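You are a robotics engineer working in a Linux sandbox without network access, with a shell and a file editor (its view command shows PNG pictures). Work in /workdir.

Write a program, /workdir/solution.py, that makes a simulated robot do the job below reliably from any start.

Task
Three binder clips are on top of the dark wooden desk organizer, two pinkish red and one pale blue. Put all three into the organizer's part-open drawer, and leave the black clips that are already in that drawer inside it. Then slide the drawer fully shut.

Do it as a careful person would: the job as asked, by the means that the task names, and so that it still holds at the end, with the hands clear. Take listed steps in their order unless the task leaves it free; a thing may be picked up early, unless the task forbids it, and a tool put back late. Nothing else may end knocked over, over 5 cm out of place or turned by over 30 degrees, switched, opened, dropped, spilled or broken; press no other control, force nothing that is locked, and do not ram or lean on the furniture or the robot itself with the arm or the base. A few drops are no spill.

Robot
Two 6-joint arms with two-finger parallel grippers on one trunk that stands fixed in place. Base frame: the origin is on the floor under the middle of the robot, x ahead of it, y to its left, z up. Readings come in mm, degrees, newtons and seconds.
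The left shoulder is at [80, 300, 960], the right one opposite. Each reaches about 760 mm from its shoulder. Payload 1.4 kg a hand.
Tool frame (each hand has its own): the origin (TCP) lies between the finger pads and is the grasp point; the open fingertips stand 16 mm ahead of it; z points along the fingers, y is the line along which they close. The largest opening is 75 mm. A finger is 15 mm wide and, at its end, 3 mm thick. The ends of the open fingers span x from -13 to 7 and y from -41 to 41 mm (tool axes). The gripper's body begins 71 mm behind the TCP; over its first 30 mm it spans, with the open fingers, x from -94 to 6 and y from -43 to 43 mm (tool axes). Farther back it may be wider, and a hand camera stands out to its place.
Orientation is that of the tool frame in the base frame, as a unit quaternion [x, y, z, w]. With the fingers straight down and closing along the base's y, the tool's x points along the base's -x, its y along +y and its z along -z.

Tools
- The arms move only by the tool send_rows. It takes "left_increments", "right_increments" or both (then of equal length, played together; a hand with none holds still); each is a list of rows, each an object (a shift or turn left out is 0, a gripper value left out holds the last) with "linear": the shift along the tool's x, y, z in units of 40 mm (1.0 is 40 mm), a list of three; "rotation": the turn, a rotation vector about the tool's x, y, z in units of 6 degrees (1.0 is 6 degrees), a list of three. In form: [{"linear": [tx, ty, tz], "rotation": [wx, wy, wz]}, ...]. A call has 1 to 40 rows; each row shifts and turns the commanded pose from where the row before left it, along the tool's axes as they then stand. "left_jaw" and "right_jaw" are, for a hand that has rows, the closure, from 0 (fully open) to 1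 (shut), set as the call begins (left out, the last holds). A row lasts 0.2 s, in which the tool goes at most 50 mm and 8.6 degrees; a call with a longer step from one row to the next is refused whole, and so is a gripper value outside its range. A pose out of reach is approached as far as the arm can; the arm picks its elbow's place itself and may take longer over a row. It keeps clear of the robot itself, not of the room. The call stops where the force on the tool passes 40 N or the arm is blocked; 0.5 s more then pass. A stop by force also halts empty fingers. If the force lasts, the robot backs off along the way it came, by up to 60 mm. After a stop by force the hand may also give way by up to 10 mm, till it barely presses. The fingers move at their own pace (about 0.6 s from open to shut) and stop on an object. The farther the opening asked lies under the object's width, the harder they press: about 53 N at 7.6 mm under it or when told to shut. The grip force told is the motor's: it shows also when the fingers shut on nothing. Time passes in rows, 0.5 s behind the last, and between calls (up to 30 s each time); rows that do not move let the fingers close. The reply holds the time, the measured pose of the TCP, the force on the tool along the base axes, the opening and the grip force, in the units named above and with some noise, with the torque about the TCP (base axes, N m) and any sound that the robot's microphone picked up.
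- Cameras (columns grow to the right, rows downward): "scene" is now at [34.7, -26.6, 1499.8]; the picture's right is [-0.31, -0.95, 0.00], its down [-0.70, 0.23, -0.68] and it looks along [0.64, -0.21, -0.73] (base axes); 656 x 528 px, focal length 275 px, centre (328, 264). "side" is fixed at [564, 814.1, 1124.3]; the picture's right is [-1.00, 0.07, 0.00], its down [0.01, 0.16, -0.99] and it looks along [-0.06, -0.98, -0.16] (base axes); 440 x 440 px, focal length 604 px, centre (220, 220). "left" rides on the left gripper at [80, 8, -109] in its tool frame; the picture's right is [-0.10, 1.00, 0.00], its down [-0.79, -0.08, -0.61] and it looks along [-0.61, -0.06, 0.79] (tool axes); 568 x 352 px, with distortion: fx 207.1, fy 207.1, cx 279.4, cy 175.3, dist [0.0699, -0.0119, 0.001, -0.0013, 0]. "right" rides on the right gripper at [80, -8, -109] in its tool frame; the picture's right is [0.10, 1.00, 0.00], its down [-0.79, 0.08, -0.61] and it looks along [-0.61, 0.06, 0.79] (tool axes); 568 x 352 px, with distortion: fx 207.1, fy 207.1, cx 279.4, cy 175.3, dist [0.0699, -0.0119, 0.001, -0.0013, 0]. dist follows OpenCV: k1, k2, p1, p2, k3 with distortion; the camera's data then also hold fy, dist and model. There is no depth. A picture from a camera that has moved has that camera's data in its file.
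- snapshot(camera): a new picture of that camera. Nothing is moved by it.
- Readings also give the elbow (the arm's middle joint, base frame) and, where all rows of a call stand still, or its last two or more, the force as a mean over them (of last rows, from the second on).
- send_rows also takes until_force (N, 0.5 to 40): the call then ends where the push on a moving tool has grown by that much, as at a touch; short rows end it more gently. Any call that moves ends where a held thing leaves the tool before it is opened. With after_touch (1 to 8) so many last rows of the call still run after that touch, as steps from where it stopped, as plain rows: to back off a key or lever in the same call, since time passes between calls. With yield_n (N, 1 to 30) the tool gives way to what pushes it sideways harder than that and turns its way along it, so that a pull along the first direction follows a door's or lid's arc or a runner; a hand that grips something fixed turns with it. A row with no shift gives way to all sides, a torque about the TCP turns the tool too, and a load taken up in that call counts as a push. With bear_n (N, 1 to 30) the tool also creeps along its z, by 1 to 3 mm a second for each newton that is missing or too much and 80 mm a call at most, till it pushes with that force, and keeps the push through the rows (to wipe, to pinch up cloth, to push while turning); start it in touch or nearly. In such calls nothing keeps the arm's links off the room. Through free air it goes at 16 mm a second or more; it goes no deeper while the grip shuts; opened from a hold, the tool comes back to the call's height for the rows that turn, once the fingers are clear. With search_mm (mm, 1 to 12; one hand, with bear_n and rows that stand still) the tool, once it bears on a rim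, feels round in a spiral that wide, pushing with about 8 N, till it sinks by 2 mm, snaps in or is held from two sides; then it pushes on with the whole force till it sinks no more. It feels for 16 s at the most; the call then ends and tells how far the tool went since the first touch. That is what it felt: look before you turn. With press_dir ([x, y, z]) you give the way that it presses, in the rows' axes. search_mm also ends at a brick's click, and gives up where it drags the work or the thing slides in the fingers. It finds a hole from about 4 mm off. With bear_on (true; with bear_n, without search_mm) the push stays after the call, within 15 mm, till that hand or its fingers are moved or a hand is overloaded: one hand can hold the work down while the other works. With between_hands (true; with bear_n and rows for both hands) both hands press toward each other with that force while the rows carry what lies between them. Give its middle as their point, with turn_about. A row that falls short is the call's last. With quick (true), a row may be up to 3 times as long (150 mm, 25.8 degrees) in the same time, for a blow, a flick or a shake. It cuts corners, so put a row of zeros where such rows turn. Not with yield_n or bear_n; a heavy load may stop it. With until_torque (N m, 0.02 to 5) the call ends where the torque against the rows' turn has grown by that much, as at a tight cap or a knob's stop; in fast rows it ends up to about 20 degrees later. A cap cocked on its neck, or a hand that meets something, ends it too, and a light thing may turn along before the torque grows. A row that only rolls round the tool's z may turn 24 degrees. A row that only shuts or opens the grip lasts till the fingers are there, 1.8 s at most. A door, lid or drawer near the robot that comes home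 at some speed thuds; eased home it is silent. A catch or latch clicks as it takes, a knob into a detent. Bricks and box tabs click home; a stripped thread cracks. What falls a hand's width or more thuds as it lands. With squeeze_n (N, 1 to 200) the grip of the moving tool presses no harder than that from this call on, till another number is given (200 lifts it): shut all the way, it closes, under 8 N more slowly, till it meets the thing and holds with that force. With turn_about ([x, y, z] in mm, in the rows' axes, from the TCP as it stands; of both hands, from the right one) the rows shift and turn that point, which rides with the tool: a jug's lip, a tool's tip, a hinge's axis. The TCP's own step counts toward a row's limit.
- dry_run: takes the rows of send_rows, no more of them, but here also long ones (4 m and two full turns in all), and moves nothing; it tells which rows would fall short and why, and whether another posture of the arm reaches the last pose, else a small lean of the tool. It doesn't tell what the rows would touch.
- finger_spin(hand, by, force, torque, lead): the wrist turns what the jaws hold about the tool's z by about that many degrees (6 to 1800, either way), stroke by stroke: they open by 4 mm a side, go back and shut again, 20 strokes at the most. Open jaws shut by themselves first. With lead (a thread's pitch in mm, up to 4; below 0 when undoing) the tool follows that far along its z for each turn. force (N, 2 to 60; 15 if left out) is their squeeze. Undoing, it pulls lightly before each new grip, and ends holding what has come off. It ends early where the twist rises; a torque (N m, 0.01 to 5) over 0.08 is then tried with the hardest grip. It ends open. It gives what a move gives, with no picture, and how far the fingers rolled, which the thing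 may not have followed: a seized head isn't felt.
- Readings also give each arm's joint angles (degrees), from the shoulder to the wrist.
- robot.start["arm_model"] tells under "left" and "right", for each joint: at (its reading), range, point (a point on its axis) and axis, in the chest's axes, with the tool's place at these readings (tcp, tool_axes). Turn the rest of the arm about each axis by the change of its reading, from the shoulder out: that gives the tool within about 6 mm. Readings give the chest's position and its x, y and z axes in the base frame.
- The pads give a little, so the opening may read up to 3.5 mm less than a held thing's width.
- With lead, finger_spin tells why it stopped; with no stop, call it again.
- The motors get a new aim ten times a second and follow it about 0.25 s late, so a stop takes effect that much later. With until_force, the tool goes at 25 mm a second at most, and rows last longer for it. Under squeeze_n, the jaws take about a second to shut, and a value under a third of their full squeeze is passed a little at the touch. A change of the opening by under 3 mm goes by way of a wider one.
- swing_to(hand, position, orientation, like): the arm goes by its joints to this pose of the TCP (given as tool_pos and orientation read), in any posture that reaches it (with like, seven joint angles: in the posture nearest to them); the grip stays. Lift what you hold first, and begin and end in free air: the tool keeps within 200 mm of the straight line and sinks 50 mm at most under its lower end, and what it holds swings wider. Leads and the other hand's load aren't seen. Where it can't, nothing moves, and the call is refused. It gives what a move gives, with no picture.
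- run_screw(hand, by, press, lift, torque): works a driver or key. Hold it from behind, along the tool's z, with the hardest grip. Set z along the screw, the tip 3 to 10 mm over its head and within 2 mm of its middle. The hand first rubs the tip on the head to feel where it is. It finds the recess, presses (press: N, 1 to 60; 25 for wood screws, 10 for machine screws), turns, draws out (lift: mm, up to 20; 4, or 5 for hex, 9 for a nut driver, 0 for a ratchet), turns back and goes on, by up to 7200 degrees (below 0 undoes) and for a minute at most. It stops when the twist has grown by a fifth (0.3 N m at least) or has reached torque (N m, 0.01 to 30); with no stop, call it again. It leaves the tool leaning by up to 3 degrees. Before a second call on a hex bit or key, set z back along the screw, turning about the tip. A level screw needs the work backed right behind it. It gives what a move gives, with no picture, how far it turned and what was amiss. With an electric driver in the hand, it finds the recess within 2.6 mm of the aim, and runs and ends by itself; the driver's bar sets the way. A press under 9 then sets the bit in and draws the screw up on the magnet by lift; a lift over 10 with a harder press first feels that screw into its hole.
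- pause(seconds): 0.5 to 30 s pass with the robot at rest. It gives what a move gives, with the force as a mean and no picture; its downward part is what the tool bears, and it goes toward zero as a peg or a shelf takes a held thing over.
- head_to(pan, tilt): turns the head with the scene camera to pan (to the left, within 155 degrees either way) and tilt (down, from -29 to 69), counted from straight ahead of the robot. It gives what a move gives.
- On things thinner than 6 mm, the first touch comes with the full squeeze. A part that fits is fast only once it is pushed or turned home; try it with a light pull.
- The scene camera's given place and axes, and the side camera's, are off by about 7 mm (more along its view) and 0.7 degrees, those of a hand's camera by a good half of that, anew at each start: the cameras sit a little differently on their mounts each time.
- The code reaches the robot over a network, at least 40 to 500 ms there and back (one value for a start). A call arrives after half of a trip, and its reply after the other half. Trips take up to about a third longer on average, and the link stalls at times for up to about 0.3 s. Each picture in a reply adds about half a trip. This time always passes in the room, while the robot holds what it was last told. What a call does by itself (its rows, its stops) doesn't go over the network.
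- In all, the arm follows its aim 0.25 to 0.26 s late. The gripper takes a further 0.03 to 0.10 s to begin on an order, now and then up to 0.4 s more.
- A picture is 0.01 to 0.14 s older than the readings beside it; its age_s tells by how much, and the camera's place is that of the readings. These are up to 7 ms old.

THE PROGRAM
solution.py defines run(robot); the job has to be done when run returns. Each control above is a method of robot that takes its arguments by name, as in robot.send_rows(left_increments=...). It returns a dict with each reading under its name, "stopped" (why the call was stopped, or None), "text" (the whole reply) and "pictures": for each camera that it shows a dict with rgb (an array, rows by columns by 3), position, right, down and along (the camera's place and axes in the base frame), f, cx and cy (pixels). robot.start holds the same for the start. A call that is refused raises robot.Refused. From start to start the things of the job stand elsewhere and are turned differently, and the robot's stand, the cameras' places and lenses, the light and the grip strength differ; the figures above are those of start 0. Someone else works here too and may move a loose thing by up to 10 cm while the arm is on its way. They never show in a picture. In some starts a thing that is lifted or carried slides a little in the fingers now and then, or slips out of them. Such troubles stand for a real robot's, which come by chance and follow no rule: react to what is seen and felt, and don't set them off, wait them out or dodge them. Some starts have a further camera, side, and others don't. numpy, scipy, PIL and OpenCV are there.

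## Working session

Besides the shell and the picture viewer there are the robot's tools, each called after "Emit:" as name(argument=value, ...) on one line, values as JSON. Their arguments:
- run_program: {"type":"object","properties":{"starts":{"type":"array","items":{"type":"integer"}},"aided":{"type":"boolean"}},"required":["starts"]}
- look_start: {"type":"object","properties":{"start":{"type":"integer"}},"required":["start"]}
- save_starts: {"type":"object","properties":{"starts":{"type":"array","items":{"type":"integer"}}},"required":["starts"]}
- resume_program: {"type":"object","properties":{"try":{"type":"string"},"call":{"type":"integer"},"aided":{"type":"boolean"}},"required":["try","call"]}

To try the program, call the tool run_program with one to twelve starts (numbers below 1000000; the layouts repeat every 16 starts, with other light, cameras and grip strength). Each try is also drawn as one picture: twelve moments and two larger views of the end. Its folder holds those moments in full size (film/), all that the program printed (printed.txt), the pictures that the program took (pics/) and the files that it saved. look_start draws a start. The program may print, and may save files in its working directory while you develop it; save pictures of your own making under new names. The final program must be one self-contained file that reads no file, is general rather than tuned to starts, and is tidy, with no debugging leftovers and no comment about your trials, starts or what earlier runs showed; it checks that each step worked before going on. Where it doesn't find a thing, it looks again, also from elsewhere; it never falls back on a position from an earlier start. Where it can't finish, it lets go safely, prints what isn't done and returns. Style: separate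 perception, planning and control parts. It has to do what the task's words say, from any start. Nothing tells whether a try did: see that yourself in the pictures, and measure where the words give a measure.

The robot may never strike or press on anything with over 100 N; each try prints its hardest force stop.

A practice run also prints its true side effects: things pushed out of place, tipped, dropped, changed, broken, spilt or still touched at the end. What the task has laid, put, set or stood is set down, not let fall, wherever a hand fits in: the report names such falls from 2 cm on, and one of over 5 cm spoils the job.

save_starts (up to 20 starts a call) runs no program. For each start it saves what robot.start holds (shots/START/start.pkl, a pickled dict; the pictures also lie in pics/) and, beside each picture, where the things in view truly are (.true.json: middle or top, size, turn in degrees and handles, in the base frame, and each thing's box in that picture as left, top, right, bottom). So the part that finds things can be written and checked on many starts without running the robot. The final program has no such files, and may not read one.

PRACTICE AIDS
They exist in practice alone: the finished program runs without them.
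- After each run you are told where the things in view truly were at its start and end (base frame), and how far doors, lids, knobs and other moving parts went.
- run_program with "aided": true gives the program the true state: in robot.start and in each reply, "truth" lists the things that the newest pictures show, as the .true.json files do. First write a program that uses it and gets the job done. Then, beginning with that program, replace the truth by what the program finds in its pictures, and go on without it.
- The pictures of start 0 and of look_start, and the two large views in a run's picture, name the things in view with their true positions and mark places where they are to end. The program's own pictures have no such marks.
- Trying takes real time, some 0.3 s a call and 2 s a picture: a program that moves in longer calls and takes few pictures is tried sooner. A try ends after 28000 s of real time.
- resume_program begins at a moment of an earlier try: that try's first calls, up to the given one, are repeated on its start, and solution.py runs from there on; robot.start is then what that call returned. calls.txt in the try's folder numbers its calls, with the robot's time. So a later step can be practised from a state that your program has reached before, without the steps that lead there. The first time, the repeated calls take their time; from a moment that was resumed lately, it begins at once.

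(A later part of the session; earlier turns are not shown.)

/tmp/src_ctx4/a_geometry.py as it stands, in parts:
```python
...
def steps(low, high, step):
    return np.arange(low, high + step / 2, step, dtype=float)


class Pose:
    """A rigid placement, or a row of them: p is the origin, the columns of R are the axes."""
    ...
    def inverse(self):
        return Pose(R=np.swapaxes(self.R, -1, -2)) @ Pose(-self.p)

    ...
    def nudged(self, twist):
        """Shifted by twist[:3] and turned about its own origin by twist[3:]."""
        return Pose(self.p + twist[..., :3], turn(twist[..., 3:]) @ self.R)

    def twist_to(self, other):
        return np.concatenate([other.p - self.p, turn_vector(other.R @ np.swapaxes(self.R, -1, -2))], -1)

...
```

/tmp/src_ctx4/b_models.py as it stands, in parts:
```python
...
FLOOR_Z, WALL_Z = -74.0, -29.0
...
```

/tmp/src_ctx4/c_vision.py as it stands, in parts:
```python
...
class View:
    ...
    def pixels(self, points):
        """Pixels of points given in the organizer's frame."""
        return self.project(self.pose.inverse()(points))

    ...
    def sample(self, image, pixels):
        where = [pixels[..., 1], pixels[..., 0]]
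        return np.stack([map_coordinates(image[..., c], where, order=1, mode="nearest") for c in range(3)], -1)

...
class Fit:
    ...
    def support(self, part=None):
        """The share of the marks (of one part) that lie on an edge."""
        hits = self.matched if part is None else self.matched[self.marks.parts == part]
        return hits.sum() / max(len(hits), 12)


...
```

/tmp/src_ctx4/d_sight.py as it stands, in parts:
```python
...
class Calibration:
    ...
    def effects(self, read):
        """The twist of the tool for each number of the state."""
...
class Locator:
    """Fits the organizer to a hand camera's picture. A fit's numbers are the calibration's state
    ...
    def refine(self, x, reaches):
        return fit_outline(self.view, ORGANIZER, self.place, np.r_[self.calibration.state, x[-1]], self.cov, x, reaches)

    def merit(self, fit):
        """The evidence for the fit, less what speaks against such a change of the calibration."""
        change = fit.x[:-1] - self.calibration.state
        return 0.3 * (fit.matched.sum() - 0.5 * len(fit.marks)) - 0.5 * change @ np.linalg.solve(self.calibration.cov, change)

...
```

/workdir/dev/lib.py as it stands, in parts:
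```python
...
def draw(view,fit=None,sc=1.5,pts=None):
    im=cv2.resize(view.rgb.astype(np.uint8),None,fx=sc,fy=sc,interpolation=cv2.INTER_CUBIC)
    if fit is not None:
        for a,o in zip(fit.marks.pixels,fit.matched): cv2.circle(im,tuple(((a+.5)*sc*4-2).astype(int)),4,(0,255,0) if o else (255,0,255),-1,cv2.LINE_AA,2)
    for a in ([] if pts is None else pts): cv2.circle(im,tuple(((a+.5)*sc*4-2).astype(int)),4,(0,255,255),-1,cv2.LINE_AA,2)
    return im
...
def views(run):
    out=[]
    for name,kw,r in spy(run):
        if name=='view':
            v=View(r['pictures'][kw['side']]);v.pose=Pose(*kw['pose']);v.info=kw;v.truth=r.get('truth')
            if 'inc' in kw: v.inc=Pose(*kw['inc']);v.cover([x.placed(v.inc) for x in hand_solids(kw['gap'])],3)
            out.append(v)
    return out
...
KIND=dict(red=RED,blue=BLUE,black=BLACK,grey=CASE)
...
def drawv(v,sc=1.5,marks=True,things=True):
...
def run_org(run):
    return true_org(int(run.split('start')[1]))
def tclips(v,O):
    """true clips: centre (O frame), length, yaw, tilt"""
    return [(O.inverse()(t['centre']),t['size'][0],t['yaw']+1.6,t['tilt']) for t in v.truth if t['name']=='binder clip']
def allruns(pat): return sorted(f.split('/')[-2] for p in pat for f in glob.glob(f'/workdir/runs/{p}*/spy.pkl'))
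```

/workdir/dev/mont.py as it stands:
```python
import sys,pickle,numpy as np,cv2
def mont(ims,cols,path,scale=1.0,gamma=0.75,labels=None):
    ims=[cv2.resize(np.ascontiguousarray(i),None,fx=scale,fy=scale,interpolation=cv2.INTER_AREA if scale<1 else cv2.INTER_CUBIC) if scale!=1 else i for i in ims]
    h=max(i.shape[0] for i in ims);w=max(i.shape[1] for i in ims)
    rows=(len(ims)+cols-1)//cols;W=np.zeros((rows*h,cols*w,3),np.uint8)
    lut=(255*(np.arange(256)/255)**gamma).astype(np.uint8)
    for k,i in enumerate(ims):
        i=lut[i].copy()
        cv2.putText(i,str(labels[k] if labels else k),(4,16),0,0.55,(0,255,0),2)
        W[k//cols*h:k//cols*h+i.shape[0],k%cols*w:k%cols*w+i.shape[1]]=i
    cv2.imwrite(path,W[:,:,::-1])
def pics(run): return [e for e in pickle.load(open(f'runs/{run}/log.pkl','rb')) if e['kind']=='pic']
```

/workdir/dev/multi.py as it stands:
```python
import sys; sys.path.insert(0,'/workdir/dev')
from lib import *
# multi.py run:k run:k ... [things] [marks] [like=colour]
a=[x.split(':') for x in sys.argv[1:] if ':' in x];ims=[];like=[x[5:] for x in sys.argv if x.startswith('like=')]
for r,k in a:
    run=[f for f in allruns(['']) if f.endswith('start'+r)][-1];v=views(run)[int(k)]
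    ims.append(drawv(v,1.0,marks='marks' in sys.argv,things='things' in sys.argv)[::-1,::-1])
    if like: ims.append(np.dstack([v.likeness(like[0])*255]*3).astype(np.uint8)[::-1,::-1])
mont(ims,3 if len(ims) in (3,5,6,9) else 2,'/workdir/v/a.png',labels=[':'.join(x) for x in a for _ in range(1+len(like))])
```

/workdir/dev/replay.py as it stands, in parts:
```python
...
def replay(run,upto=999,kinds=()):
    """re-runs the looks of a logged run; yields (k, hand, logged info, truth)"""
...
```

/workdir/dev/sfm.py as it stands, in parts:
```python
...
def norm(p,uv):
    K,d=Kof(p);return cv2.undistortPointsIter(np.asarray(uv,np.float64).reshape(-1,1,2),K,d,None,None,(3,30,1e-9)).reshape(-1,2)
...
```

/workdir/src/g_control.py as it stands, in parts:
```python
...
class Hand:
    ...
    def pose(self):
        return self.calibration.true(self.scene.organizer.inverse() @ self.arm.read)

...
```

View /workdir/runs/014_start92/film.png

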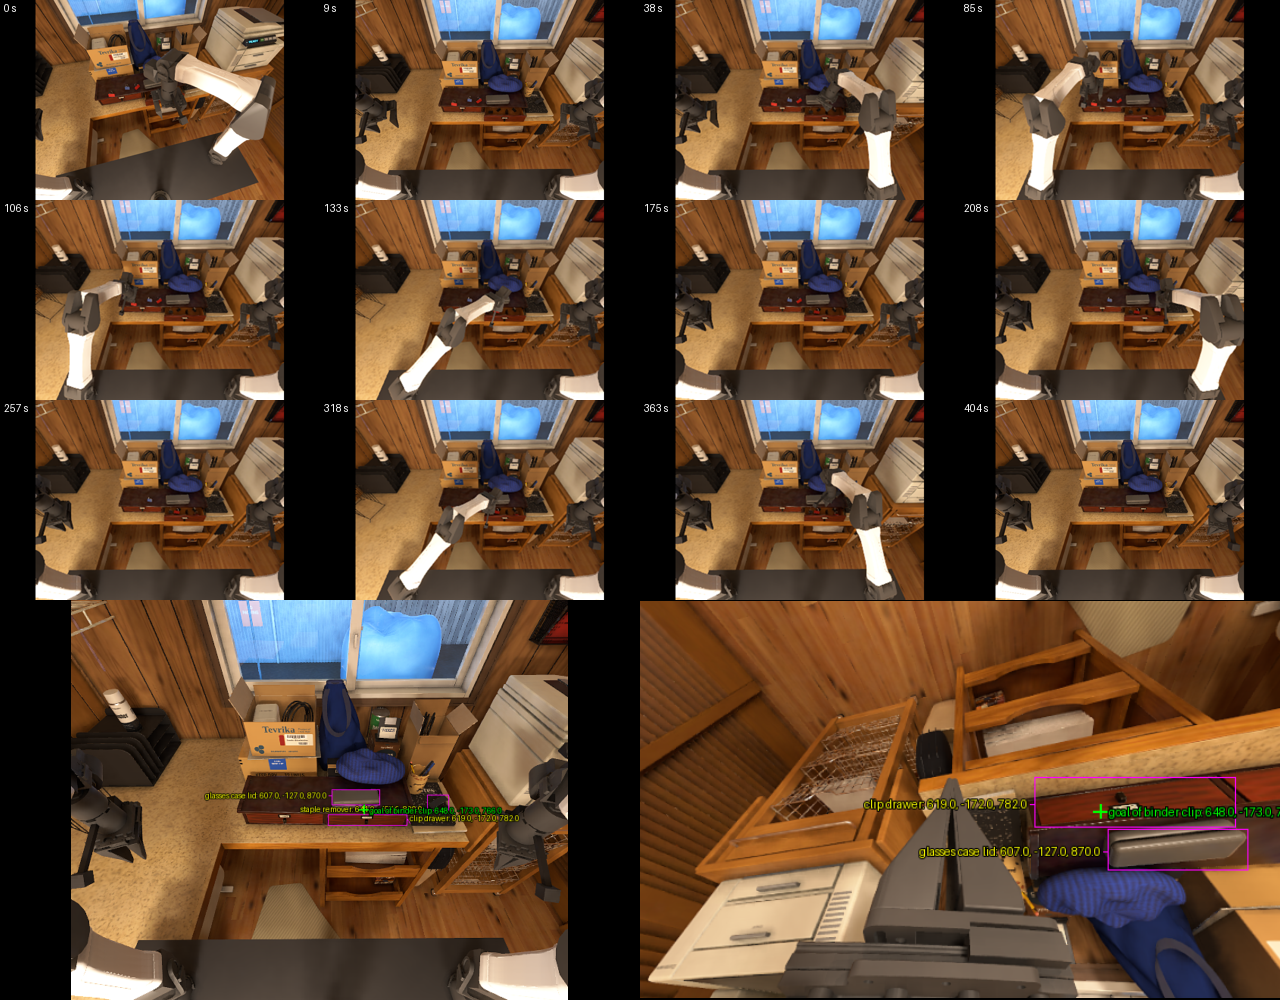

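```bash
cd /workdir; sed -n 26,38p runs/014_start92/trace.txt | cut -c1-200; sed -n 70,92p runs/014_start92/trace.txt | cut -c1-200; python3 dev/multi.py 92:5 92:6 92:7 92:13 92:14 92:16 things; python3 - <<'E'
import sys; sys.path.insert(0,'/workdir/dev')
from lib import *
run='014_start92';O=run_org(run)
for k,v in enumerate(views(run)):
    if k in (5,6,7,12,13,14,15,16,17,18,19): print(k,[(p.round().astype(int).tolist(),int(l),int(y),int(t)) for p,l,y,t in tclips(v,O)])
E
```

```text
   go 35 [-144.1  -90.3   43.2] h-14 t44 err [-3.5  1.7 -3.9] gap 15.9
V5 left [-135.5  -88.4   39.2] h-14 t44 sup 0.61/247 op 80.3 corr [ 8.6  1.9 -4. ] load [-0.7 -0.3 -0.8]
     | red[-49  27   0] y130 d2.4, blu[-42  94   0] y80 d2.0, bla[ -72 -120  -74] y129 d3.0, bla[ -70 -241  -74] y23 d3.1
  setting [-121.8  -97.8  -28.5] h-15 t40 clear 5.6 fall 11.0
   go 9 [-129.5  -95.9    5.6] h-15 t40 err [ 1.  -0.4  4.2] gap 15.9
V6 left [-129.9  -94.7    6.6] h-15 t40 sup 0.61/306 op 80.0 corr [-0.4  1.1  1. ] load [-0.6 -0.3  2.7]
   go 8 [-122.9  -97.6  -32.2] h-15 t40 err [-1.2  0.2 -3.6] gap 15.9
   go 4 [-121.5  -97.4  -28.4] h-15 t40 err [0.2 0.3 0.1] gap 15.9
  open 28 -> 27.8 [-122.1  -96.7  -30. ] h-15 t40
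   go 12 [-149.5  -88.8   55.5] h-15 t39 err [-1.3  0.9 -4.5] gap 27.8
V7 left [-147.4  -87.    53.8] h-15 t39 sup 0.62/244 op 80.7 corr [ 2.   1.8 -1.7] 
     | red[-51  29   0] y132 d2.7, red[ -90 -107  -74] y80 d3.9, blu[-42  94   0] y80 d2.0
SCENE gre[ -46 -106    0] y90 d5.2, red[-51  29   0] y132 d2.7, blu[-42  94   0] y80 d2.0, bla[ -72 -120  -74] y129 d3.0, bla[ -94 -180  -74] y170 d2.6, bla[ -71 -241  -74] y23 d3.1, bla[-92 -59 -74] 
  open 60 -> 59.6 [-49.7 102.   96.9] h-13 t38
   go 8 [-51.9  97.7  55.1] h-12 t37 err [-1.1  1.3 -5.5] gap 59.6
V14 left [-51.   97.4  54.6] h-12 t37 sup 0.75/109 op 80.9 corr [ 0.9 -0.3 -0.5] 
  close_in shift [ 2.2 -0.4 -1.8]
   go 7 [-50.9  96.2  31.7] h-12 t37 err [-2.4  0.2 -4.6] gap 59.6
   go 5 [-50.   97.9  31.6] h-12 t37 err [-1.4  1.9 -4.8] gap 59.6
   go 5 [-50.4  95.6  33.7] h-13 t37 err [-1.8 -0.4 -2.6] gap 59.6
  GRIP gap 12.2 [-49.9  95.   34.9] h-13 t37
  setting [-128.9  -45.5  -29.6] h3 t35 clear 5.6 fall 7.0
   go 20 [-139.8  -45.3   47. ] h3 t35 err [0.3 0.7 1.6] gap 12.2
V15 left [-138.9  -44.8   46.7] h3 t35 sup 0.72/313 op 81.1 corr [ 0.9  0.6 -0.3] load [-1.   0.2 -3.2]
     | red[ -90 -108  -74] y82 d2.9, bla[ -71 -241  -74] y37 d2.7, bla[ -95 -180  -74] y170 d2.6, bla[-93 -59 -74] y96 d3.2, bla[ -55 -130  -74] y161 d4.3
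  setting [-128.   -45.6  -32.6] h3 t35 clear 5.2 fall 7.0
   go 9 [-134.1  -45.7   -6.1] h3 t35 err [-1.6  0.1 -3.6] gap 12.2
V16 left [-135.1  -48.1   -5.3] h3 t35 sup 0.65/397 op 80.7 corr [-1.  -2.4  0.8] load [-11.7  -0.1  -6.3]
  setting [-130.   -43.4  -38.2] h-6 t30 clear 2.0 fall 11.0
   go 13 [-130.6  -42.7  -37.9] h-6 t30 err [-0.6  0.7  0.3] gap 12.2
  open 24 -> 24.2 [-129.9  -43.2  -39.3] h-6 t30
   go 14 [-145.5  -40.6   47.4] h-5 t30 err [-2.3  1.2 -3.3] gap 24.2
V17 left [-144.6  -38.4   46.8] h-5 t30 sup 0.74/354 op 81.0 corr [ 0.9  2.2 -0.6] 
     | red[ -90 -109  -74] y72 d2.2
   go 28 [-370.5  429.6  180.4] h19 t9 err [-1.1 -1.   0.4] gap 24.2
   go 21 [-147.8 -168.7   71.8] h58 t16 err [2.2 1.3 1.8] gap 27.9
5 [([-124, -90, 25], 41, -105, 12), ([-43, 96, 18], 32, 78, 0), ([-48, 29, 18], 41, -48, 0), ([-90, -61, -56], 32, -88, 0), ([-70, -120, -56], 32, -48, 0), ([-90, -181, -56], 32, -8, 0), ([-69, -240, -56], 32, 31, 0)]
6 [([-118, -98, -9], 41, -105, 8), ([-43, 96, 18], 32, 78, 0), ([-48, 29, 18], 41, -48, 0), ([-90, -61, -56], 32, -88, 0), ([-70, -120, -56], 32, -48, 0), ([-90, -181, -56], 32, -8, 0), ([-69, -240, -56], 32, 31, 0)]
7 [([-92, -106, -54], 41, -105, 46), ([-43, 96, 18], 32, 78, 0), ([-48, 29, 18], 41, -48, 0), ([-90, -61, -56], 32, -88, 0), ([-69, -121, -56], 32, -47, 0), ([-90, -181, -56], 32, -8, 0), ([-69, -240, -56], 32, 31, 0)]
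12 [([-92, -106, -54], 41, -105, 46), ([-43, 96, 18], 32, 78, 0), ([-117, -242, -56], 41, -91, 0), ([-69, -240, -56], 32, 31, 0), ([-90, -181, -56], 32, -8, 0), ([-69, -121, -56], 32, -47, 0), ([-90, -61, -56], 32, -88, 0)]
13 [([-92, -106, -54], 41, -105, 46), ([-43, 96, 18], 32, 78, 0), ([-117, -242, -56], 41, -91, 0), ([-90, -61, -56], 32, -88, 0), ([-69, -121, -56], 32, -47, 0)]
14 [([-92, -106, -54], 41, -105, 46), ([-43, 96, 18], 32, 78, 0), ([-117, -242, -56], 41, -91, 0), ([-90, -61, -56], 32, -88, 0), ([-69, -121, -56], 32, -47, 0), ([-90, -181, -56], 32, -8, 0)]
15 [([-92, -106, -54], 41, -105, 46), ([-131, -44, 32], 32, 92, 2), ([-117, -242, -56], 41, -91, 0), ([-90, -61, -56], 32, -88, 0), ([-69, -121, -56], 32, -47, 0), ([-90, -181, -56], 32, -8, 0), ([-69, -240, -56], 32, 31, 0)]
16 [([-92, -106, -54], 41, -105, 46), ([-127, -48, -21], 32, 92, 3), ([-117, -242, -56], 41, -91, 0), ([-90, -61, -56], 32, -88, 0), ([-69, -121, -56], 32, -47, 0), ([-90, -181, -56], 32, -8, 0), ([-69, -240, -56], 32, 31, 0)]
17 [([-92, -106, -54], 41, -105, 46), ([-126, -44, -56], 32, 89, 0), ([-117, -242, -56], 41, -91, 0), ([-90, -61, -56], 32, -88, 0), ([-70, -121, -56], 32, -47, 0), ([-90, -181, -56], 32, -8, 0), ([-69, -240, -56], 32, 31, 0)]
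18 [([-92, -106, -54], 41, -105, 46), ([-126, -44, -56], 32, 89, 0), ([-117, -242, -56], 41, -91, 0), ([-90, -181, -56], 32, -8, 0), ([-70, -121, -56], 32, -47, 0), ([-69, -240, -56], 32, 31, 0), ([-90, -61, -56], 32, -88, 0)]
19 [([-92, -106, -54], 41, -105, 46), ([-126, -44, -56], 32, 89, 0), ([-117, -242, -56], 41, -91, 0), ([-90, -181, -56], 32, -8, 0), ([-70, -121, -56], 32, -47, 0), ([-90, -61, -56], 32, -88, 0), ([-69, -240, -56], 32, 31, 0)]
```

View /workdir/v/a.png

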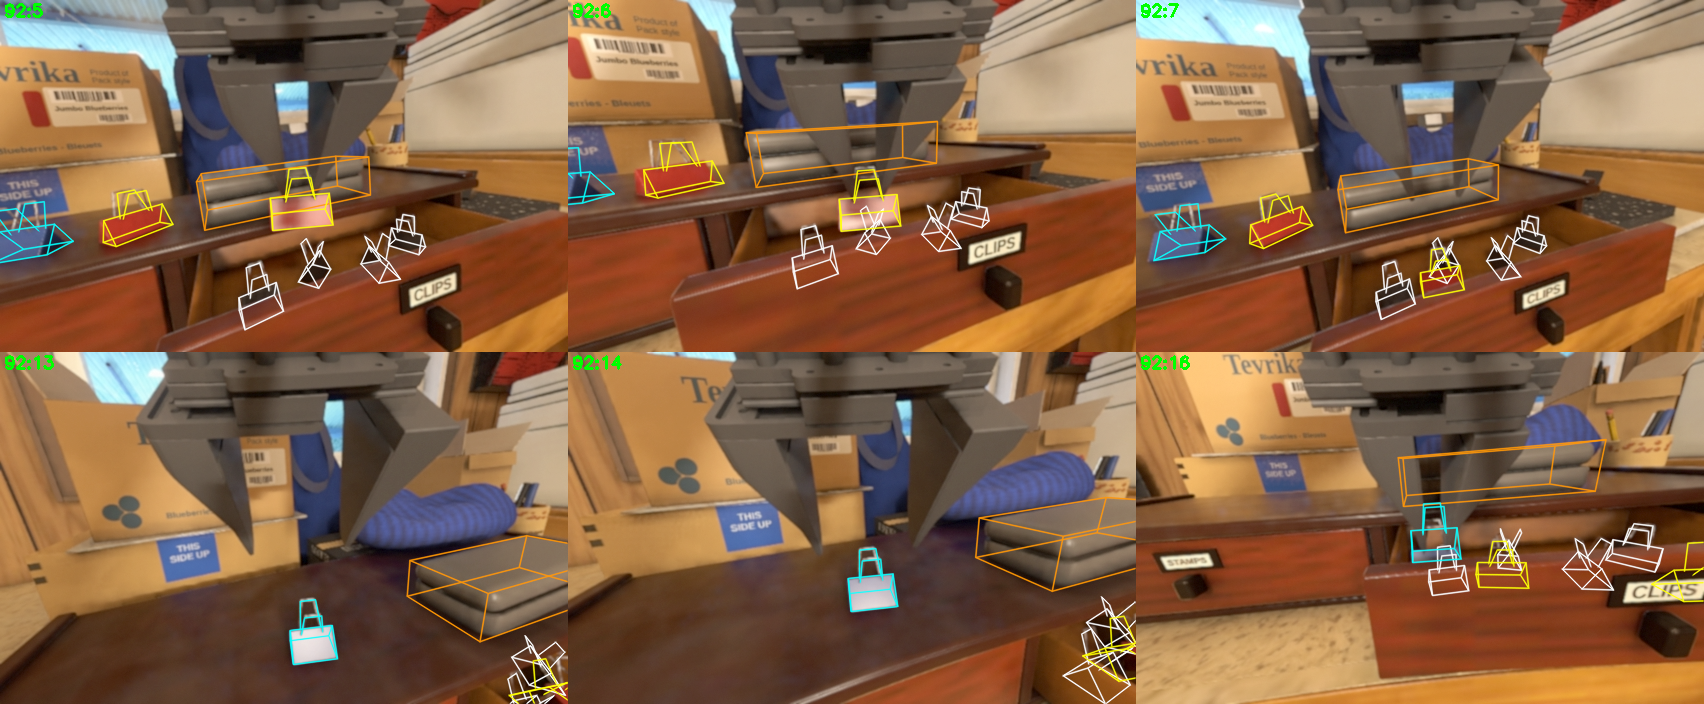

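```bash
cd /workdir; cat dev/held.py; cat > /tmp/ld.py <<'E'
import sys; sys.path.insert(0,'/workdir/dev')
from lib import *
# believed vs true centre of the held clip at each laden look
for run in allruns(sys.argv[1:]):
    O=run_org(run);out=[];prev=None
    for k,v in enumerate(views(run)):
        if not v.info['load'] or not v.truth: prev=None;continue
        c,p,R=v.info['load'];T=Pose(*v.info['tool']);b=(T@Pose(p,R))((0,0,18))
        cl=tclips(v,O)
        if not cl: continue
        t=min(cl,key=lambda t:np.linalg.norm(t[0]-b));e=b-t[0];held=T.inverse()(t[0])
        if np.linalg.norm(e)>25: continue
        out.append('%d%s e%s%s'%(k,c[0],e.round().astype(int).tolist(),'' if prev is None else ' mv%.0f'%np.linalg.norm(held-prev)));prev=held
    print(run[9:],'; '.join(out).replace(', ',','))
E
python3 /tmp/ld.py 012 013 014
```

```text
import sys; sys.path.insert(0,'/workdir/dev')
from lib import *
np.set_printoptions(precision=1)
# near look before the grip: fitted clip vs believed clip; first laden look: fitted load vs as_held (and truth)
for run in allruns(sys.argv[1:]):
    O=run_org(run);print(run,end=':');last=-9;V=views(run)
    for k,v in enumerate(V):
        if v.info.get('load'):
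            c,p,R=v.info['load'];T=Pose(*v.info['tool']);P=T@Pose(p,R);e=P((0,0,18));H=turn(UP*heading_of(T.R[:,2]))
            t=min(tclips(v,O),key=lambda t:np.linalg.norm(t[0]-e))
            if k!=last+1:
                u=V[k-1];U=Pose(*u.info['tool']);cl=min(vscene(u).of(KIND[c]),key=lambda x:np.linalg.norm(x.pose.p-U.p));n=fit_clip(u,cl,(7,7,5,2,2,5))
                v.pose=v.inc.inverse();Q=fit_clip(v,Thing(KIND[c],Pose(p,R)),(7,3,7,3,6,3))
                G=turn(UP*heading_of(U.R[:,2]))
                print('\n  ',v.info['side'][0],c[0],'w%.0f'%v.info['gap'],'V%d'%k,'near',n and (n.middle-cl.middle)@G,'held',Q and ((T@Q.pose)((0,0,18))-e)@H,'truth',(t[0]-e)@H,end='')
            last=k
    print()
33 5r e[-1,0,1]; 6r e[7,0,8] mv1; 11r e[-2,0,1]; 12r e[-1,2,1] mv2; 16r e[-5,0,1]; 17r e[-5,1,1] mv0; 21b e[-3,1,1]; 22b e[-3,1,0] mv1
36 5r e[-1,0,-1]; 6r e[10,0,6] mv1; 10r e[-3,0,-3]; 11r e[-4,3,-1] mv3; 15r e[1,0,0]; 16r e[-1,3,-5] mv1; 20b e[0,0,0]; 21b e[-3,2,0] mv1
37 5r e[-4,-3,2]; 6r e[2,0,1] mv7; 10r e[0,1,-1]; 11r e[0,1,-1] mv1; 15b e[0,1,0]; 16b e[8,1,8] mv1; 20r e[-1,-2,1]; 21r e[2,0,1] mv1; 25r e[-2,1,1]; 26r e[-2,1,0] mv1
39 5b e[-2,0,1]; 6b e[-3,-1,0] mv1; 10r e[-1,1,1]; 11r e[-4,0,1] mv0; 15r e[-2,0,-1]; 16r e[-1,-2,1] mv4; 20r e[-1,1,-1]; 21r e[0,1,3] mv4
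40 5r e[-2,0,0]; 6r e[1,-1,6] mv2; 12r e[-6,0,1]; 13r e[-6,0,1] mv1; 20b e[-3,1,1]; 21b e[5,0,6] mv1
46 5r e[2,1,-2]; 6r e[4,0,1] mv1; 10b e[3,-1,-1]; 11b e[3,1,0] mv2; 19r e[-1,-3,-1]; 20r e[0,0,0] mv3; 24r e[0,0,0]; 25r e[0,0,0] mv1
48 5r e[-1,0,0]; 6r e[2,0,2] mv1; 10r e[-1,0,0]; 11r e[-1,0,0] mv1; 15b e[-3,1,1]; 16b e[-3,0,1] mv0
50 5b e[1,1,-1]; 6b e[2,0,-1] mv1; 10r e[-1,0,0]; 11r e[-1,1,0] mv1; 15r e[-1,0,-1]; 16r e[0,0,-1] mv1
51 5b e[0,0,1]; 6b e[1,0,0] mv1
54 5b e[1,0,-1]; 6b e[1,0,0] mv1; 10r e[-1,0,1]; 11r e[-1,0,1] mv1; 15r e[-1,-2,0]; 16r e[0,-2,1] mv1; 20r e[2,2,-5]; 21r e[2,2,-2] mv1
57 5r e[0,0,-1]; 6r e[0,0,-1] mv1; 10r e[-1,0,0]; 11r e[-3,1,0] mv2; 15b e[1,-5,-5]; 16b e[1,-5,-7] mv2; 20b e[1,1,-1]; 21b e[4,1,1] mv1
58 5b e[-3,3,3]; 6b e[-1,3,2] mv2; 10b e[1,0,-2]; 11b e[0,1,-2] mv1; 15r e[-1,0,0]; 16r e[-2,2,1] mv2; 20r e[-1,1,2]; 21r e[-1,1,2] mv1; 25r e[-1,1,0]; 26r e[-2,0,0] mv1
59 13b e[1,1,-2]; 14b e[1,0,-1] mv1; 18r e[0,0,0]; 19r e[1,-1,0] mv1; 23r e[-2,0,0]; 24r e[-2,-1,0] mv1; 28r e[-1,0,0]; 29r e[-5,1,0] mv1
60 5r e[0,1,-1]; 6r e[0,0,0] mv1; 10r e[0,0,-1]; 11r e[0,0,-1] mv0; 15b e[1,-1,-1]; 16b e[1,1,-1] mv1
61 5b e[-9,-6,8]; 6b e[-8,-5,8] mv3
63 5b e[0,0,0]; 6b e[-2,0,0] mv1; 10r e[1,0,0]; 11r e[1,0,-1] mv1; 15r e[1,0,-2]; 16r e[0,0,0] mv1
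68 5r e[-1,0,1]; 6r e[-2,0,0] mv1; 10r e[-2,4,-2]; 11r e[-3,2,-1] mv3; 15r e[-1,1,1]; 16r e[0,0,0] mv0; 21b e[0,-3,0]; 22b e[3,0,0] mv4; 26b e[0,1,0]; 27b e[-1,2,-1] mv1
69 5r e[-4,3,3]; 6r e[-2,2,3] mv3; 10r e[-1,1,0]; 11r e[-2,0,-3] mv1; 15b e[-1,0,0]; 16b e[-1,0,0] mv0; 20r e[1,-3,-1]; 21r e[2,-4,0] mv2; 25r e[0,0,-1]; 26r e[1,1,-1] mv1
65 5r e[-1,0,0]; 6r e[-4,1,-1] mv1; 10r e[-1,0,1]; 11r e[-1,1,1] mv1; 15r e[0,1,-1]; 16r e[1,1,0] mv1; 20b e[0,1,-1]; 21b e[0,1,-1] mv1
67 5r e[-1,0,1]; 6r e[-2,-1,1] mv2; 10b e[0,1,0]; 11b e[0,0,0] mv1; 16r e[0,-1,-1]; 17r e[-2,2,0] mv3
71 5b e[-2,0,1]; 6b e[-3,0,1] mv1; 10r e[-3,0,1]; 11r e[-3,0,1] mv0; 15r e[-3,4,2]; 16r e[-3,2,1] mv5; 20r e[-1,0,1]; 21r e[-1,1,3] mv2
72 5r e[0,1,-1]; 6r e[1,0,0] mv0; 10r e[-3,0,0]; 11r e[-3,0,0] mv1; 15b e[-1,1,0]; 16b e[-2,1,-1] mv1
75 5b e[2,0,-1]; 6b e[7,1,6] mv2; 10r e[1,0,0]; 11r e[3,0,2] mv1; 15r e[0,1,-1]; 16r e[-1,0,0] mv1
77 5b e[-3,0,2]; 6b e[-3,0,1] mv1; 10r e[2,1,-1]; 11r e[6,0,-2] mv1; 15r e[-1,1,0]; 16r e[-2,-2,2] mv4; 20r e[-2,1,1]; 21r e[-1,1,0] mv1
78 5r e[0,0,0]; 6r e[2,0,-1] mv1; 10b e[3,0,-2]; 11b e[6,0,6] mv1; 15r e[0,0,-1]; 16r e[0,0,-1] mv0
83 5b e[0,0,0]; 6b e[3,-1,2] mv0; 10r e[1,1,-1]; 11r e[4,-1,2] mv1; 15r e[-2,0,0]; 16r e[0,2,4] mv2
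85 5r e[-2,-2,1]; 6r e[-1,-1,2] mv1; 10r e[-2,0,1]; 11r e[1,0,1] mv1; 15b e[0,1,0]; 16b e[6,0,12] mv1; 20r e[0,-3,2]; 21r e[-1,-3,2] mv2; 25r e[-1,1,1]; 26r e[-1,1,1] mv0
88 5r e[0,0,1]; 6r e[14,-3,-5] mv2; 10r e[-8,0,3]; 11r e[-8,0,4] mv1; 19b e[0,1,-1]; 20b e[8,0,8] mv1
92 5r e[0,-1,0]; 6r e[2,-1,-1] mv2; 10r e[0,0,0]; 11r e[0,0,-1] mv1; 15b e[0,-1,-1]; 16b e[6,0,12] mv1
93 5b e[-2,0,0]; 6b e[5,-3,4] mv1; 10r e[1,0,-1]; 11r e[1,-1,-1] mv1; 15r e[0,-1,1]; 16r e[1,0,1] mv1
```

```bash
cd /workdir; cat > /tmp/lv.py <<'E'
import sys; sys.path.insert(0,'/workdir/dev')
from lib import *
ims=[];a=[x.split(':') for x in sys.argv[1:]]
for r,k in a:
    run=[f for f in allruns(['']) if f.endswith('start'+r)][-1];v=views(run)[int(k)]
    c,p,R=v.info['load'];P=Pose(*v.info['tool'])@Pose(p,R);px=v.pixels(P(KIND[c].corners));m=v.pixels((Pose(*v.info['tool'])((0,0,12)))).astype(int)
    im=cv2.resize(np.clip(255*(v.rgb/255)**0.7,0,255).astype(np.uint8),None,fx=3,fy=3,interpolation=cv2.INTER_CUBIC)
    for q in px: cv2.circle(im,tuple((q*3+1).astype(int)),2,(0,255,0),-1)
    ims.append(im[max(0,3*(m[1]-75)):3*(m[1]+25),3*(m[0]-50):3*(m[0]+50)][::-1,::-1])
mont(ims,4,'/workdir/v/a.png',labels=[':'.join(x) for x in a])
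E
python3 /tmp/lv.py 61:5 88:10 57:15 40:12 88:6 85:16 36:6 78:11 88:20 93:6 75:6 33:6
```

```text
(no output)
```

View /workdir/v/a.png

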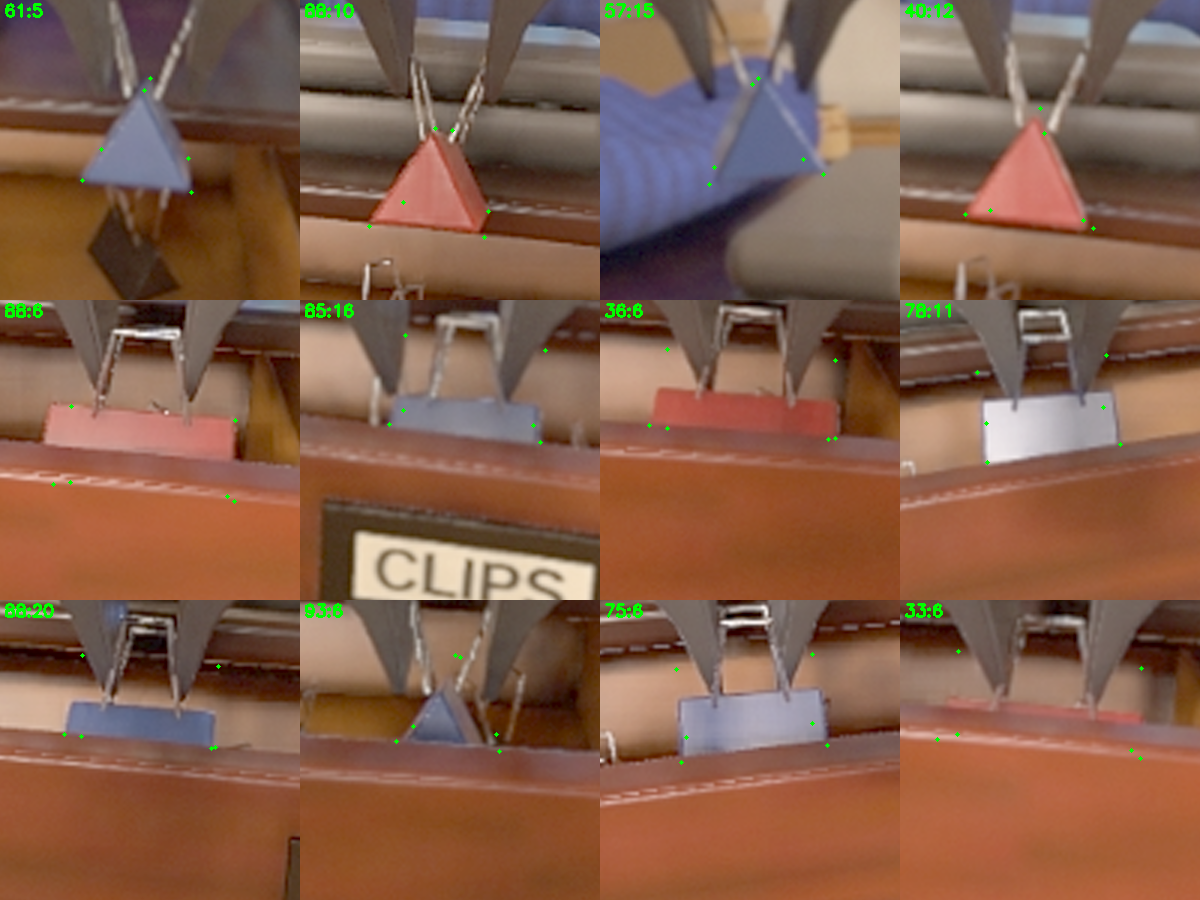

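```bash
cd /workdir; sed -n 17,38p runs/013_start61/trace.txt | cut -c1-200; python3 dev/multi.py 61:4 61:5 61:6 61:7 marks things
```

```text
   go 28 [-73.  124.9  92. ] h35 t53 err [1.  0.4 2.7] gap 49.7
V3 right [-70.8 126.   83.8] h36 t52 sup 0.89/108 op 81.0 corr [ 2.2  1.1 -8.2] 
     | red[ 5 82  0] y3 d2.2, red[ 32 142   0] y20 d2.4, blu[-68 128   0] y36 d2.1
  open 50 -> 49.7 [-70.8 126.   83.8] h36 t52
   go 8 [-74.3 125.1  48. ] h35 t52 err [-0.3  0.6 -3.8] gap 49.7
V4 right [-73.5 123.4  48.5] h36 t52 sup 0.73/192 op 81.0 corr [ 0.8 -1.7  0.5] 
  close_in shift [0.  0.8 0.3]
   go 7 [-75.3 125.3  30.3] h36 t52 err [-1.4  0.1  0.6] gap 49.7
  GRIP gap 17.4 [-75.1 125.6  28.1] h36 t52
  setting [-121.3 -247.7  -37.3] h-3 t35 clear 8.1 fall 3.0
   go 31 [-133.5 -245.6   35.6] h-3 t35 err [-1.   1.6 -2.1] gap 17.4
V5 right [-134.  -247.4   37.2] h-2 t35 sup 0.46/199 op 80.9 corr [-0.5 -1.8  1.6] load [ 1.4 -0.3 -1.3]
     | bla[ -66 -120  -74] y134 d2.2, bla[ -68 -247  -74] y32 d2.2, bla[-86 -57 -74] y94 d3.5, bla[ -93 -181  -74] y174 d2.7
  setting [-119.5 -247.5  -37.4] h-3 t35 clear 7.3 fall 3.0
   go 9 [-121.  -249.    -4.8] h-3 t35 err [-1.5 -1.5  2.6] gap 17.4
V6 right [-118.8 -247.4   -6.1] h-3 t35 sup 0.39/238 op 81.1 corr [ 2.2  1.6 -1.3] load [-0.9  0.5 -2.6]
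   go 8 [-119.8 -246.3  -16.6] h-3 t35 err [-0.2  1.1 20.8] gap 17.4
   go 18 [-124.4 -248.   -35.7] h-3 t34 err [-4.9 -0.5  1.7] gap 17.4
   go 5 [-124.9 -247.1  -35.6] h-3 t34 err [-5.4  0.4  1.8] gap 17.4
  open 29 -> 29.4 [-125.1 -248.1  -35.8] h-4 t34
   go 12 [-126.2 -247.6   51.9] h-4 t33 err [-1.1  0.5 -2.3] gap 29.5
V7 right [-127.  -242.7   51.9] h-3 t34 sup 0.51/167 op 81.0 corr [-0.8  4.9 -0. ] 
```

View /workdir/v/a.png

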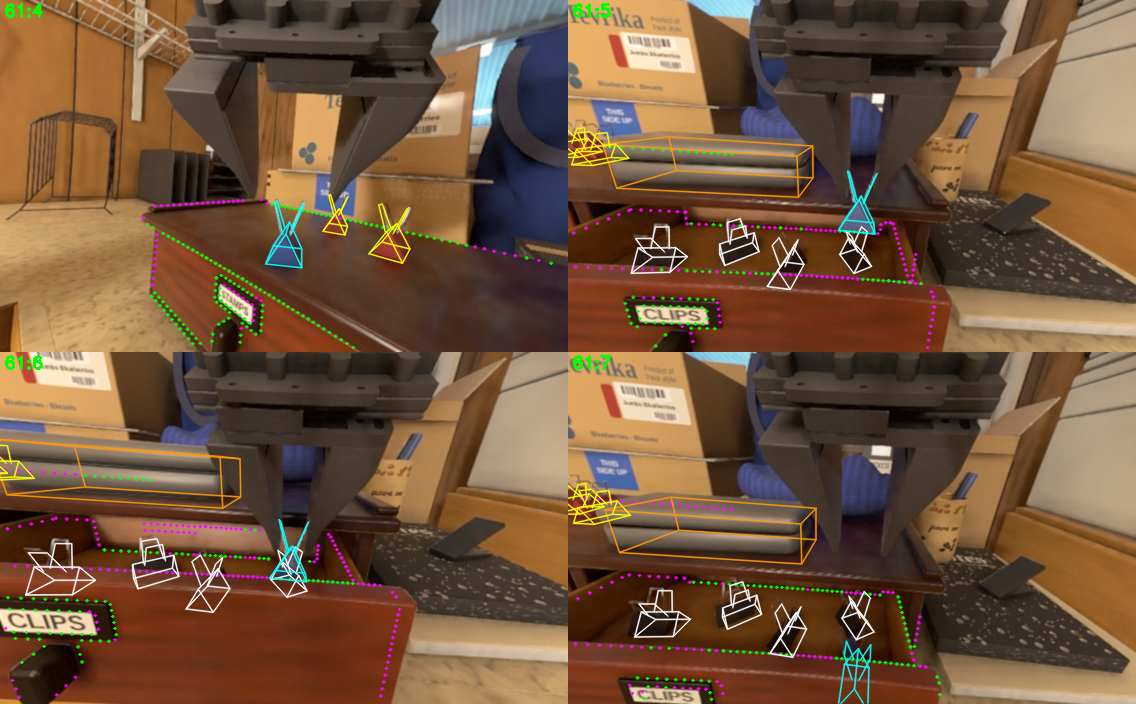

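```bash
cd /workdir; cat dev/replay.py; sed -n 1,16p runs/013_start61/trace.txt | grep "^V" | cut -c1-150
```

```text
import sys; sys.path.insert(0,'/workdir/dev')
from lib import *
_fit=Locator.fit;LAST={}
def _f(s,*a,**k): LAST['fit']=_fit(s,*a,**k);return LAST['fit']
Locator.fit=_f
class Fake:
    def __init__(s,st): s.start=st;s.reply=None
    def snapshot(s,camera): return s.reply
def replay(run,upto=999,kinds=()):
    """re-runs the looks of a logged run; yields (k, hand, logged info, truth)"""
    L=spy(run);fk=Fake(L[0][2]);E=[];last=L[0][2]
    for e in L:
        if e[0]=='send_rows' and isinstance(e[2],dict): last=e[2]
        if e[0]=='view': E.append((last,*e[1:]))
    i=E[0][1]
    sc=Scene(Pose(*i['org']),i['op']);H={h:Hand(Arm(fk,h),sc) for h in ('left','right')}
    for k,(last,i,r) in enumerate(E[:upto]):
        h=H[i['side']];fk.reply=r;h.arm.note(last);h.load=None if not i['load'] else Thing(KIND[i['load'][0]],Pose(*i['load'][1:]))
        if abs(sc.opening-i['op'])>15 and i['op']<60: sc.opening=i['op']
        t=time.process_time()
        try: h.view=h.look();h.fit=LAST['fit']
        except Trouble as e: print(k,e);continue
        yield k,h,i,r.get('truth'),time.process_time()-t
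if __name__=='__main__':
    for k,h,i,tr,t in replay(sys.argv[1],int(sys.argv[2])):
        print(k,h.side[0],'sup %.2f (was %.2f) drawer %.2f/%d op %.1f (%.1f)'%(h.fit.support(),i['support'],h.fit.support('drawer'),(h.fit.marks.parts=='drawer').sum(),h.scene.opening,i['op']),'diff',h.pose.p-i['tool'][0],'%.1fs'%t)
V0 right [-243.7 -160.2  124.9] h-6 t16 sup 0.77/281 op 81.4 corr [ -8.8 -10.5 -24.4] 
V1 right [-147.4 -169.1   73.4] h60 t15 sup 0.41/178 op 81.4 corr [2.8 0.5 2.4] 
V2 left [-176.4  170.   139.4] h2 t21 sup 0.82/260 op 81.0 corr [ -7.5   0.6 -21. ] 
```

```bash
cd /workdir; cat > /tmp/r61.py <<'E'
import sys; sys.path.insert(0,'/workdir/dev')
from replay import *
import replay as RP
LOC={}
_i=Locator.__init__
def ini(s,*a):
    _i(s,*a);import copy;s.calibration=copy.copy(s.calibration);LOC['l']=s
Locator.__init__=ini
ims=[]
for k,h,i,tr,t in replay('013_start61',8):
    if k in (1,5,6):
        L=LOC['l'];f=h.fit;x0=np.r_[L.calibration.state,81]
        def tool(x): return L.read.nudged(L.effects@x[:-1])
        print(k,'prior sd',np.sqrt(np.diag(L.effects@L.calibration.cov@L.effects.T)),'chosen',tool(x0).twist_to(tool(f.x)),'merit %.1f sup %.2f'%(L.merit(f),f.support()))
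        rng=np.random.default_rng(0);res=[]
        for n in range(40):
            x=x0.copy();x[:-1]+=2*rng.multivariate_normal(0*x0[:-1],L.calibration.cov);g=L.refine(x,(9,6,4,2.5,2,2));res.append((L.merit(g),g))
        res.sort(key=lambda r:-r[0])
        for m,g in res[:5]: print('   %.1f sup %.2f'%(m,g.support()),tool(x0).twist_to(tool(g.x)),'op %.1f'%g.x[-1])
        ims+=[draw(L.view,f,1)[::-1,::-1],draw(L.view,res[0][1],1)[::-1,::-1]]
mont(ims,2,'/workdir/v/a.png')
E
python3 /tmp/r61.py
```

```text
1 prior sd [6.21 7.4  4.04 0.73 0.79 0.45] chosen [ 1.19  0.33  4.27 -0.35  0.45  0.24] merit -4.3 sup 0.44
   -4.1 sup 0.44 [ 1.06  0.45  4.42 -0.43  0.45  0.24] op 80.7
   -4.2 sup 0.44 [ 1.02  0.43  4.35 -0.4   0.42  0.22] op 80.6
   -4.3 sup 0.44 [ 1.04  0.33  4.44 -0.38  0.42  0.19] op 80.6
   -4.4 sup 0.43 [ 0.58  0.53  4.13 -0.32  0.09  0.25] op 80.7
   -4.7 sup 0.42 [ 0.3   0.52  3.91 -0.25 -0.16  0.18] op 80.7
5 prior sd [4.07 4.35 3.11 0.47 0.41 0.37] chosen [ 3.97  3.76 -2.63  0.03  0.14  0.12] merit -3.4 sup 0.46
   -3.1 sup 0.46 [ 3.26  3.78 -2.6   0.02  0.16  0.08] op 81.2
   -3.4 sup 0.46 [ 3.27  3.77 -2.6   0.02  0.16  0.09] op 81.2
   -3.7 sup 0.45 [ 3.27  3.73 -2.57  0.05  0.14  0.11] op 81.2
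   -3.8 sup 0.45 [ 3.32  3.76 -2.63  0.04  0.15  0.13] op 81.1
   -4.0 sup 0.45 [ 3.27  3.75 -2.56  0.04  0.13  0.11] op 81.2
6 prior sd [1.91 2.9  2.03 0.32 0.33 0.3 ] chosen [ 1.05  1.01  0.95  0.08 -0.03  0.16] merit 1.9 sup 0.53
   0.2 sup 0.51 [0.55 1.   0.87 0.1  0.03 0.17] op 80.8
   0.2 sup 0.51 [0.55 0.99 0.88 0.1  0.02 0.16] op 80.8
   0.2 sup 0.51 [0.56 0.99 0.86 0.1  0.04 0.17] op 80.8
   0.0 sup 0.51 [0.56 1.   0.88 0.09 0.03 0.16] op 80.8
   -0.1 sup 0.50 [0.53 1.   0.83 0.09 0.05 0.15] op 80.9
```

View /workdir/v/a.png

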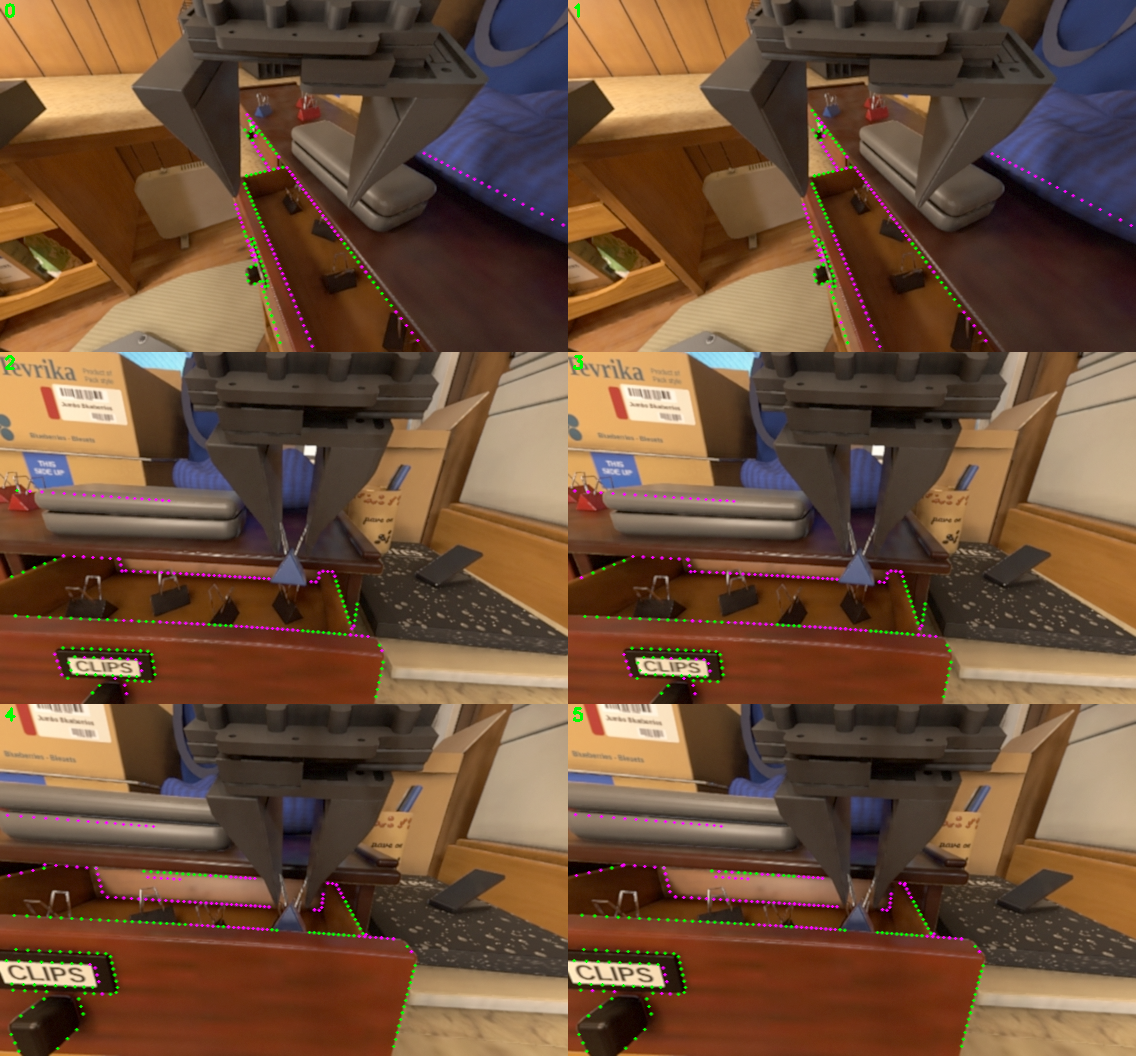

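```bash
cd /workdir; cat > /tmp/bw.py <<'E'
import sys; sys.path.insert(0,'/workdir/dev')
from lib import *
ims=[]
for r,k in (('014_start65',15),('014_start65',16),('014_start78',15),('014_start78',16),('014_start72',5),('014_start72',6)):
    v=views(r)[k];im=drawv(v,1.6,marks=True,things=False);ims.append(im[::-1,::-1][200:])
    op=v.info['op'];out=[]
    for y in (-90,-150,-210):
        xs=steps(-60,140,1);P=np.c_[xs-op,0*xs+y,0*xs+FLOOR_Z];px=v.pixels(P);g=v.sample(v.rgb,px).mean(1)
        j=np.argmax((g[4:]-g[:-4])*(xs[2:-2]>20));out.append((xs[j+2],v.sample(v.rgb,px[[j-3,min(j+12,200)]]).round().astype(int).tolist()))
    print(r,k,v.pose.p.round(),out)
mont(ims,2,'/workdir/v/a.png')
E
python3 /tmp/bw.py
```

```text
014_start65 15 [-270. -148.   86.] [(np.float64(126.0), [[31, 11, 5], [35, 19, 12]]), (np.float64(126.0), [[21, 6, 3], [22, 8, 4]]), (np.float64(126.0), [[34, 10, 4], [36, 15, 8]])]
014_start65 16 [-262. -150.   44.] [(np.float64(80.0), [[58, 33, 19], [92, 57, 38]]), (np.float64(30.0), [[52, 17, 9], [35, 9, 1]]), (np.float64(75.0), [[30, 10, 1], [63, 33, 15]])]
014_start78 15 [-269.  -41.   87.] [(np.float64(53.0), [[89, 33, 4], [238, 101, 87]]), (np.float64(73.0), [[64, 29, 6], [120, 67, 32]]), (np.float64(76.0), [[71, 35, 10], [144, 78, 35]])]
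014_start78 16 [-266.  -44.   44.] [(np.float64(46.0), [[102, 49, 41], [181, 86, 77]]), (np.float64(66.0), [[59, 35, 26], [81, 43, 19]]), (np.float64(78.0), [[66, 32, 10], [142, 80, 38]])]
014_start72 5 [-267. -226.   69.] [(np.float64(65.0), [[55, 26, 14], [73, 43, 25]]), (np.float64(44.0), [[70, 30, 6], [56, 26, 11]]), (np.float64(135.0), [[81, 19, 6], [179, 66, 53]])]
014_start72 6 [-259. -228.   25.] [(np.float64(44.0), [[104, 31, 11], [125, 55, 34]]), (np.float64(44.0), [[96, 33, 12], [114, 57, 39]]), (np.float64(81.0), [[90, 41, 35], [160, 78, 66]])]
```

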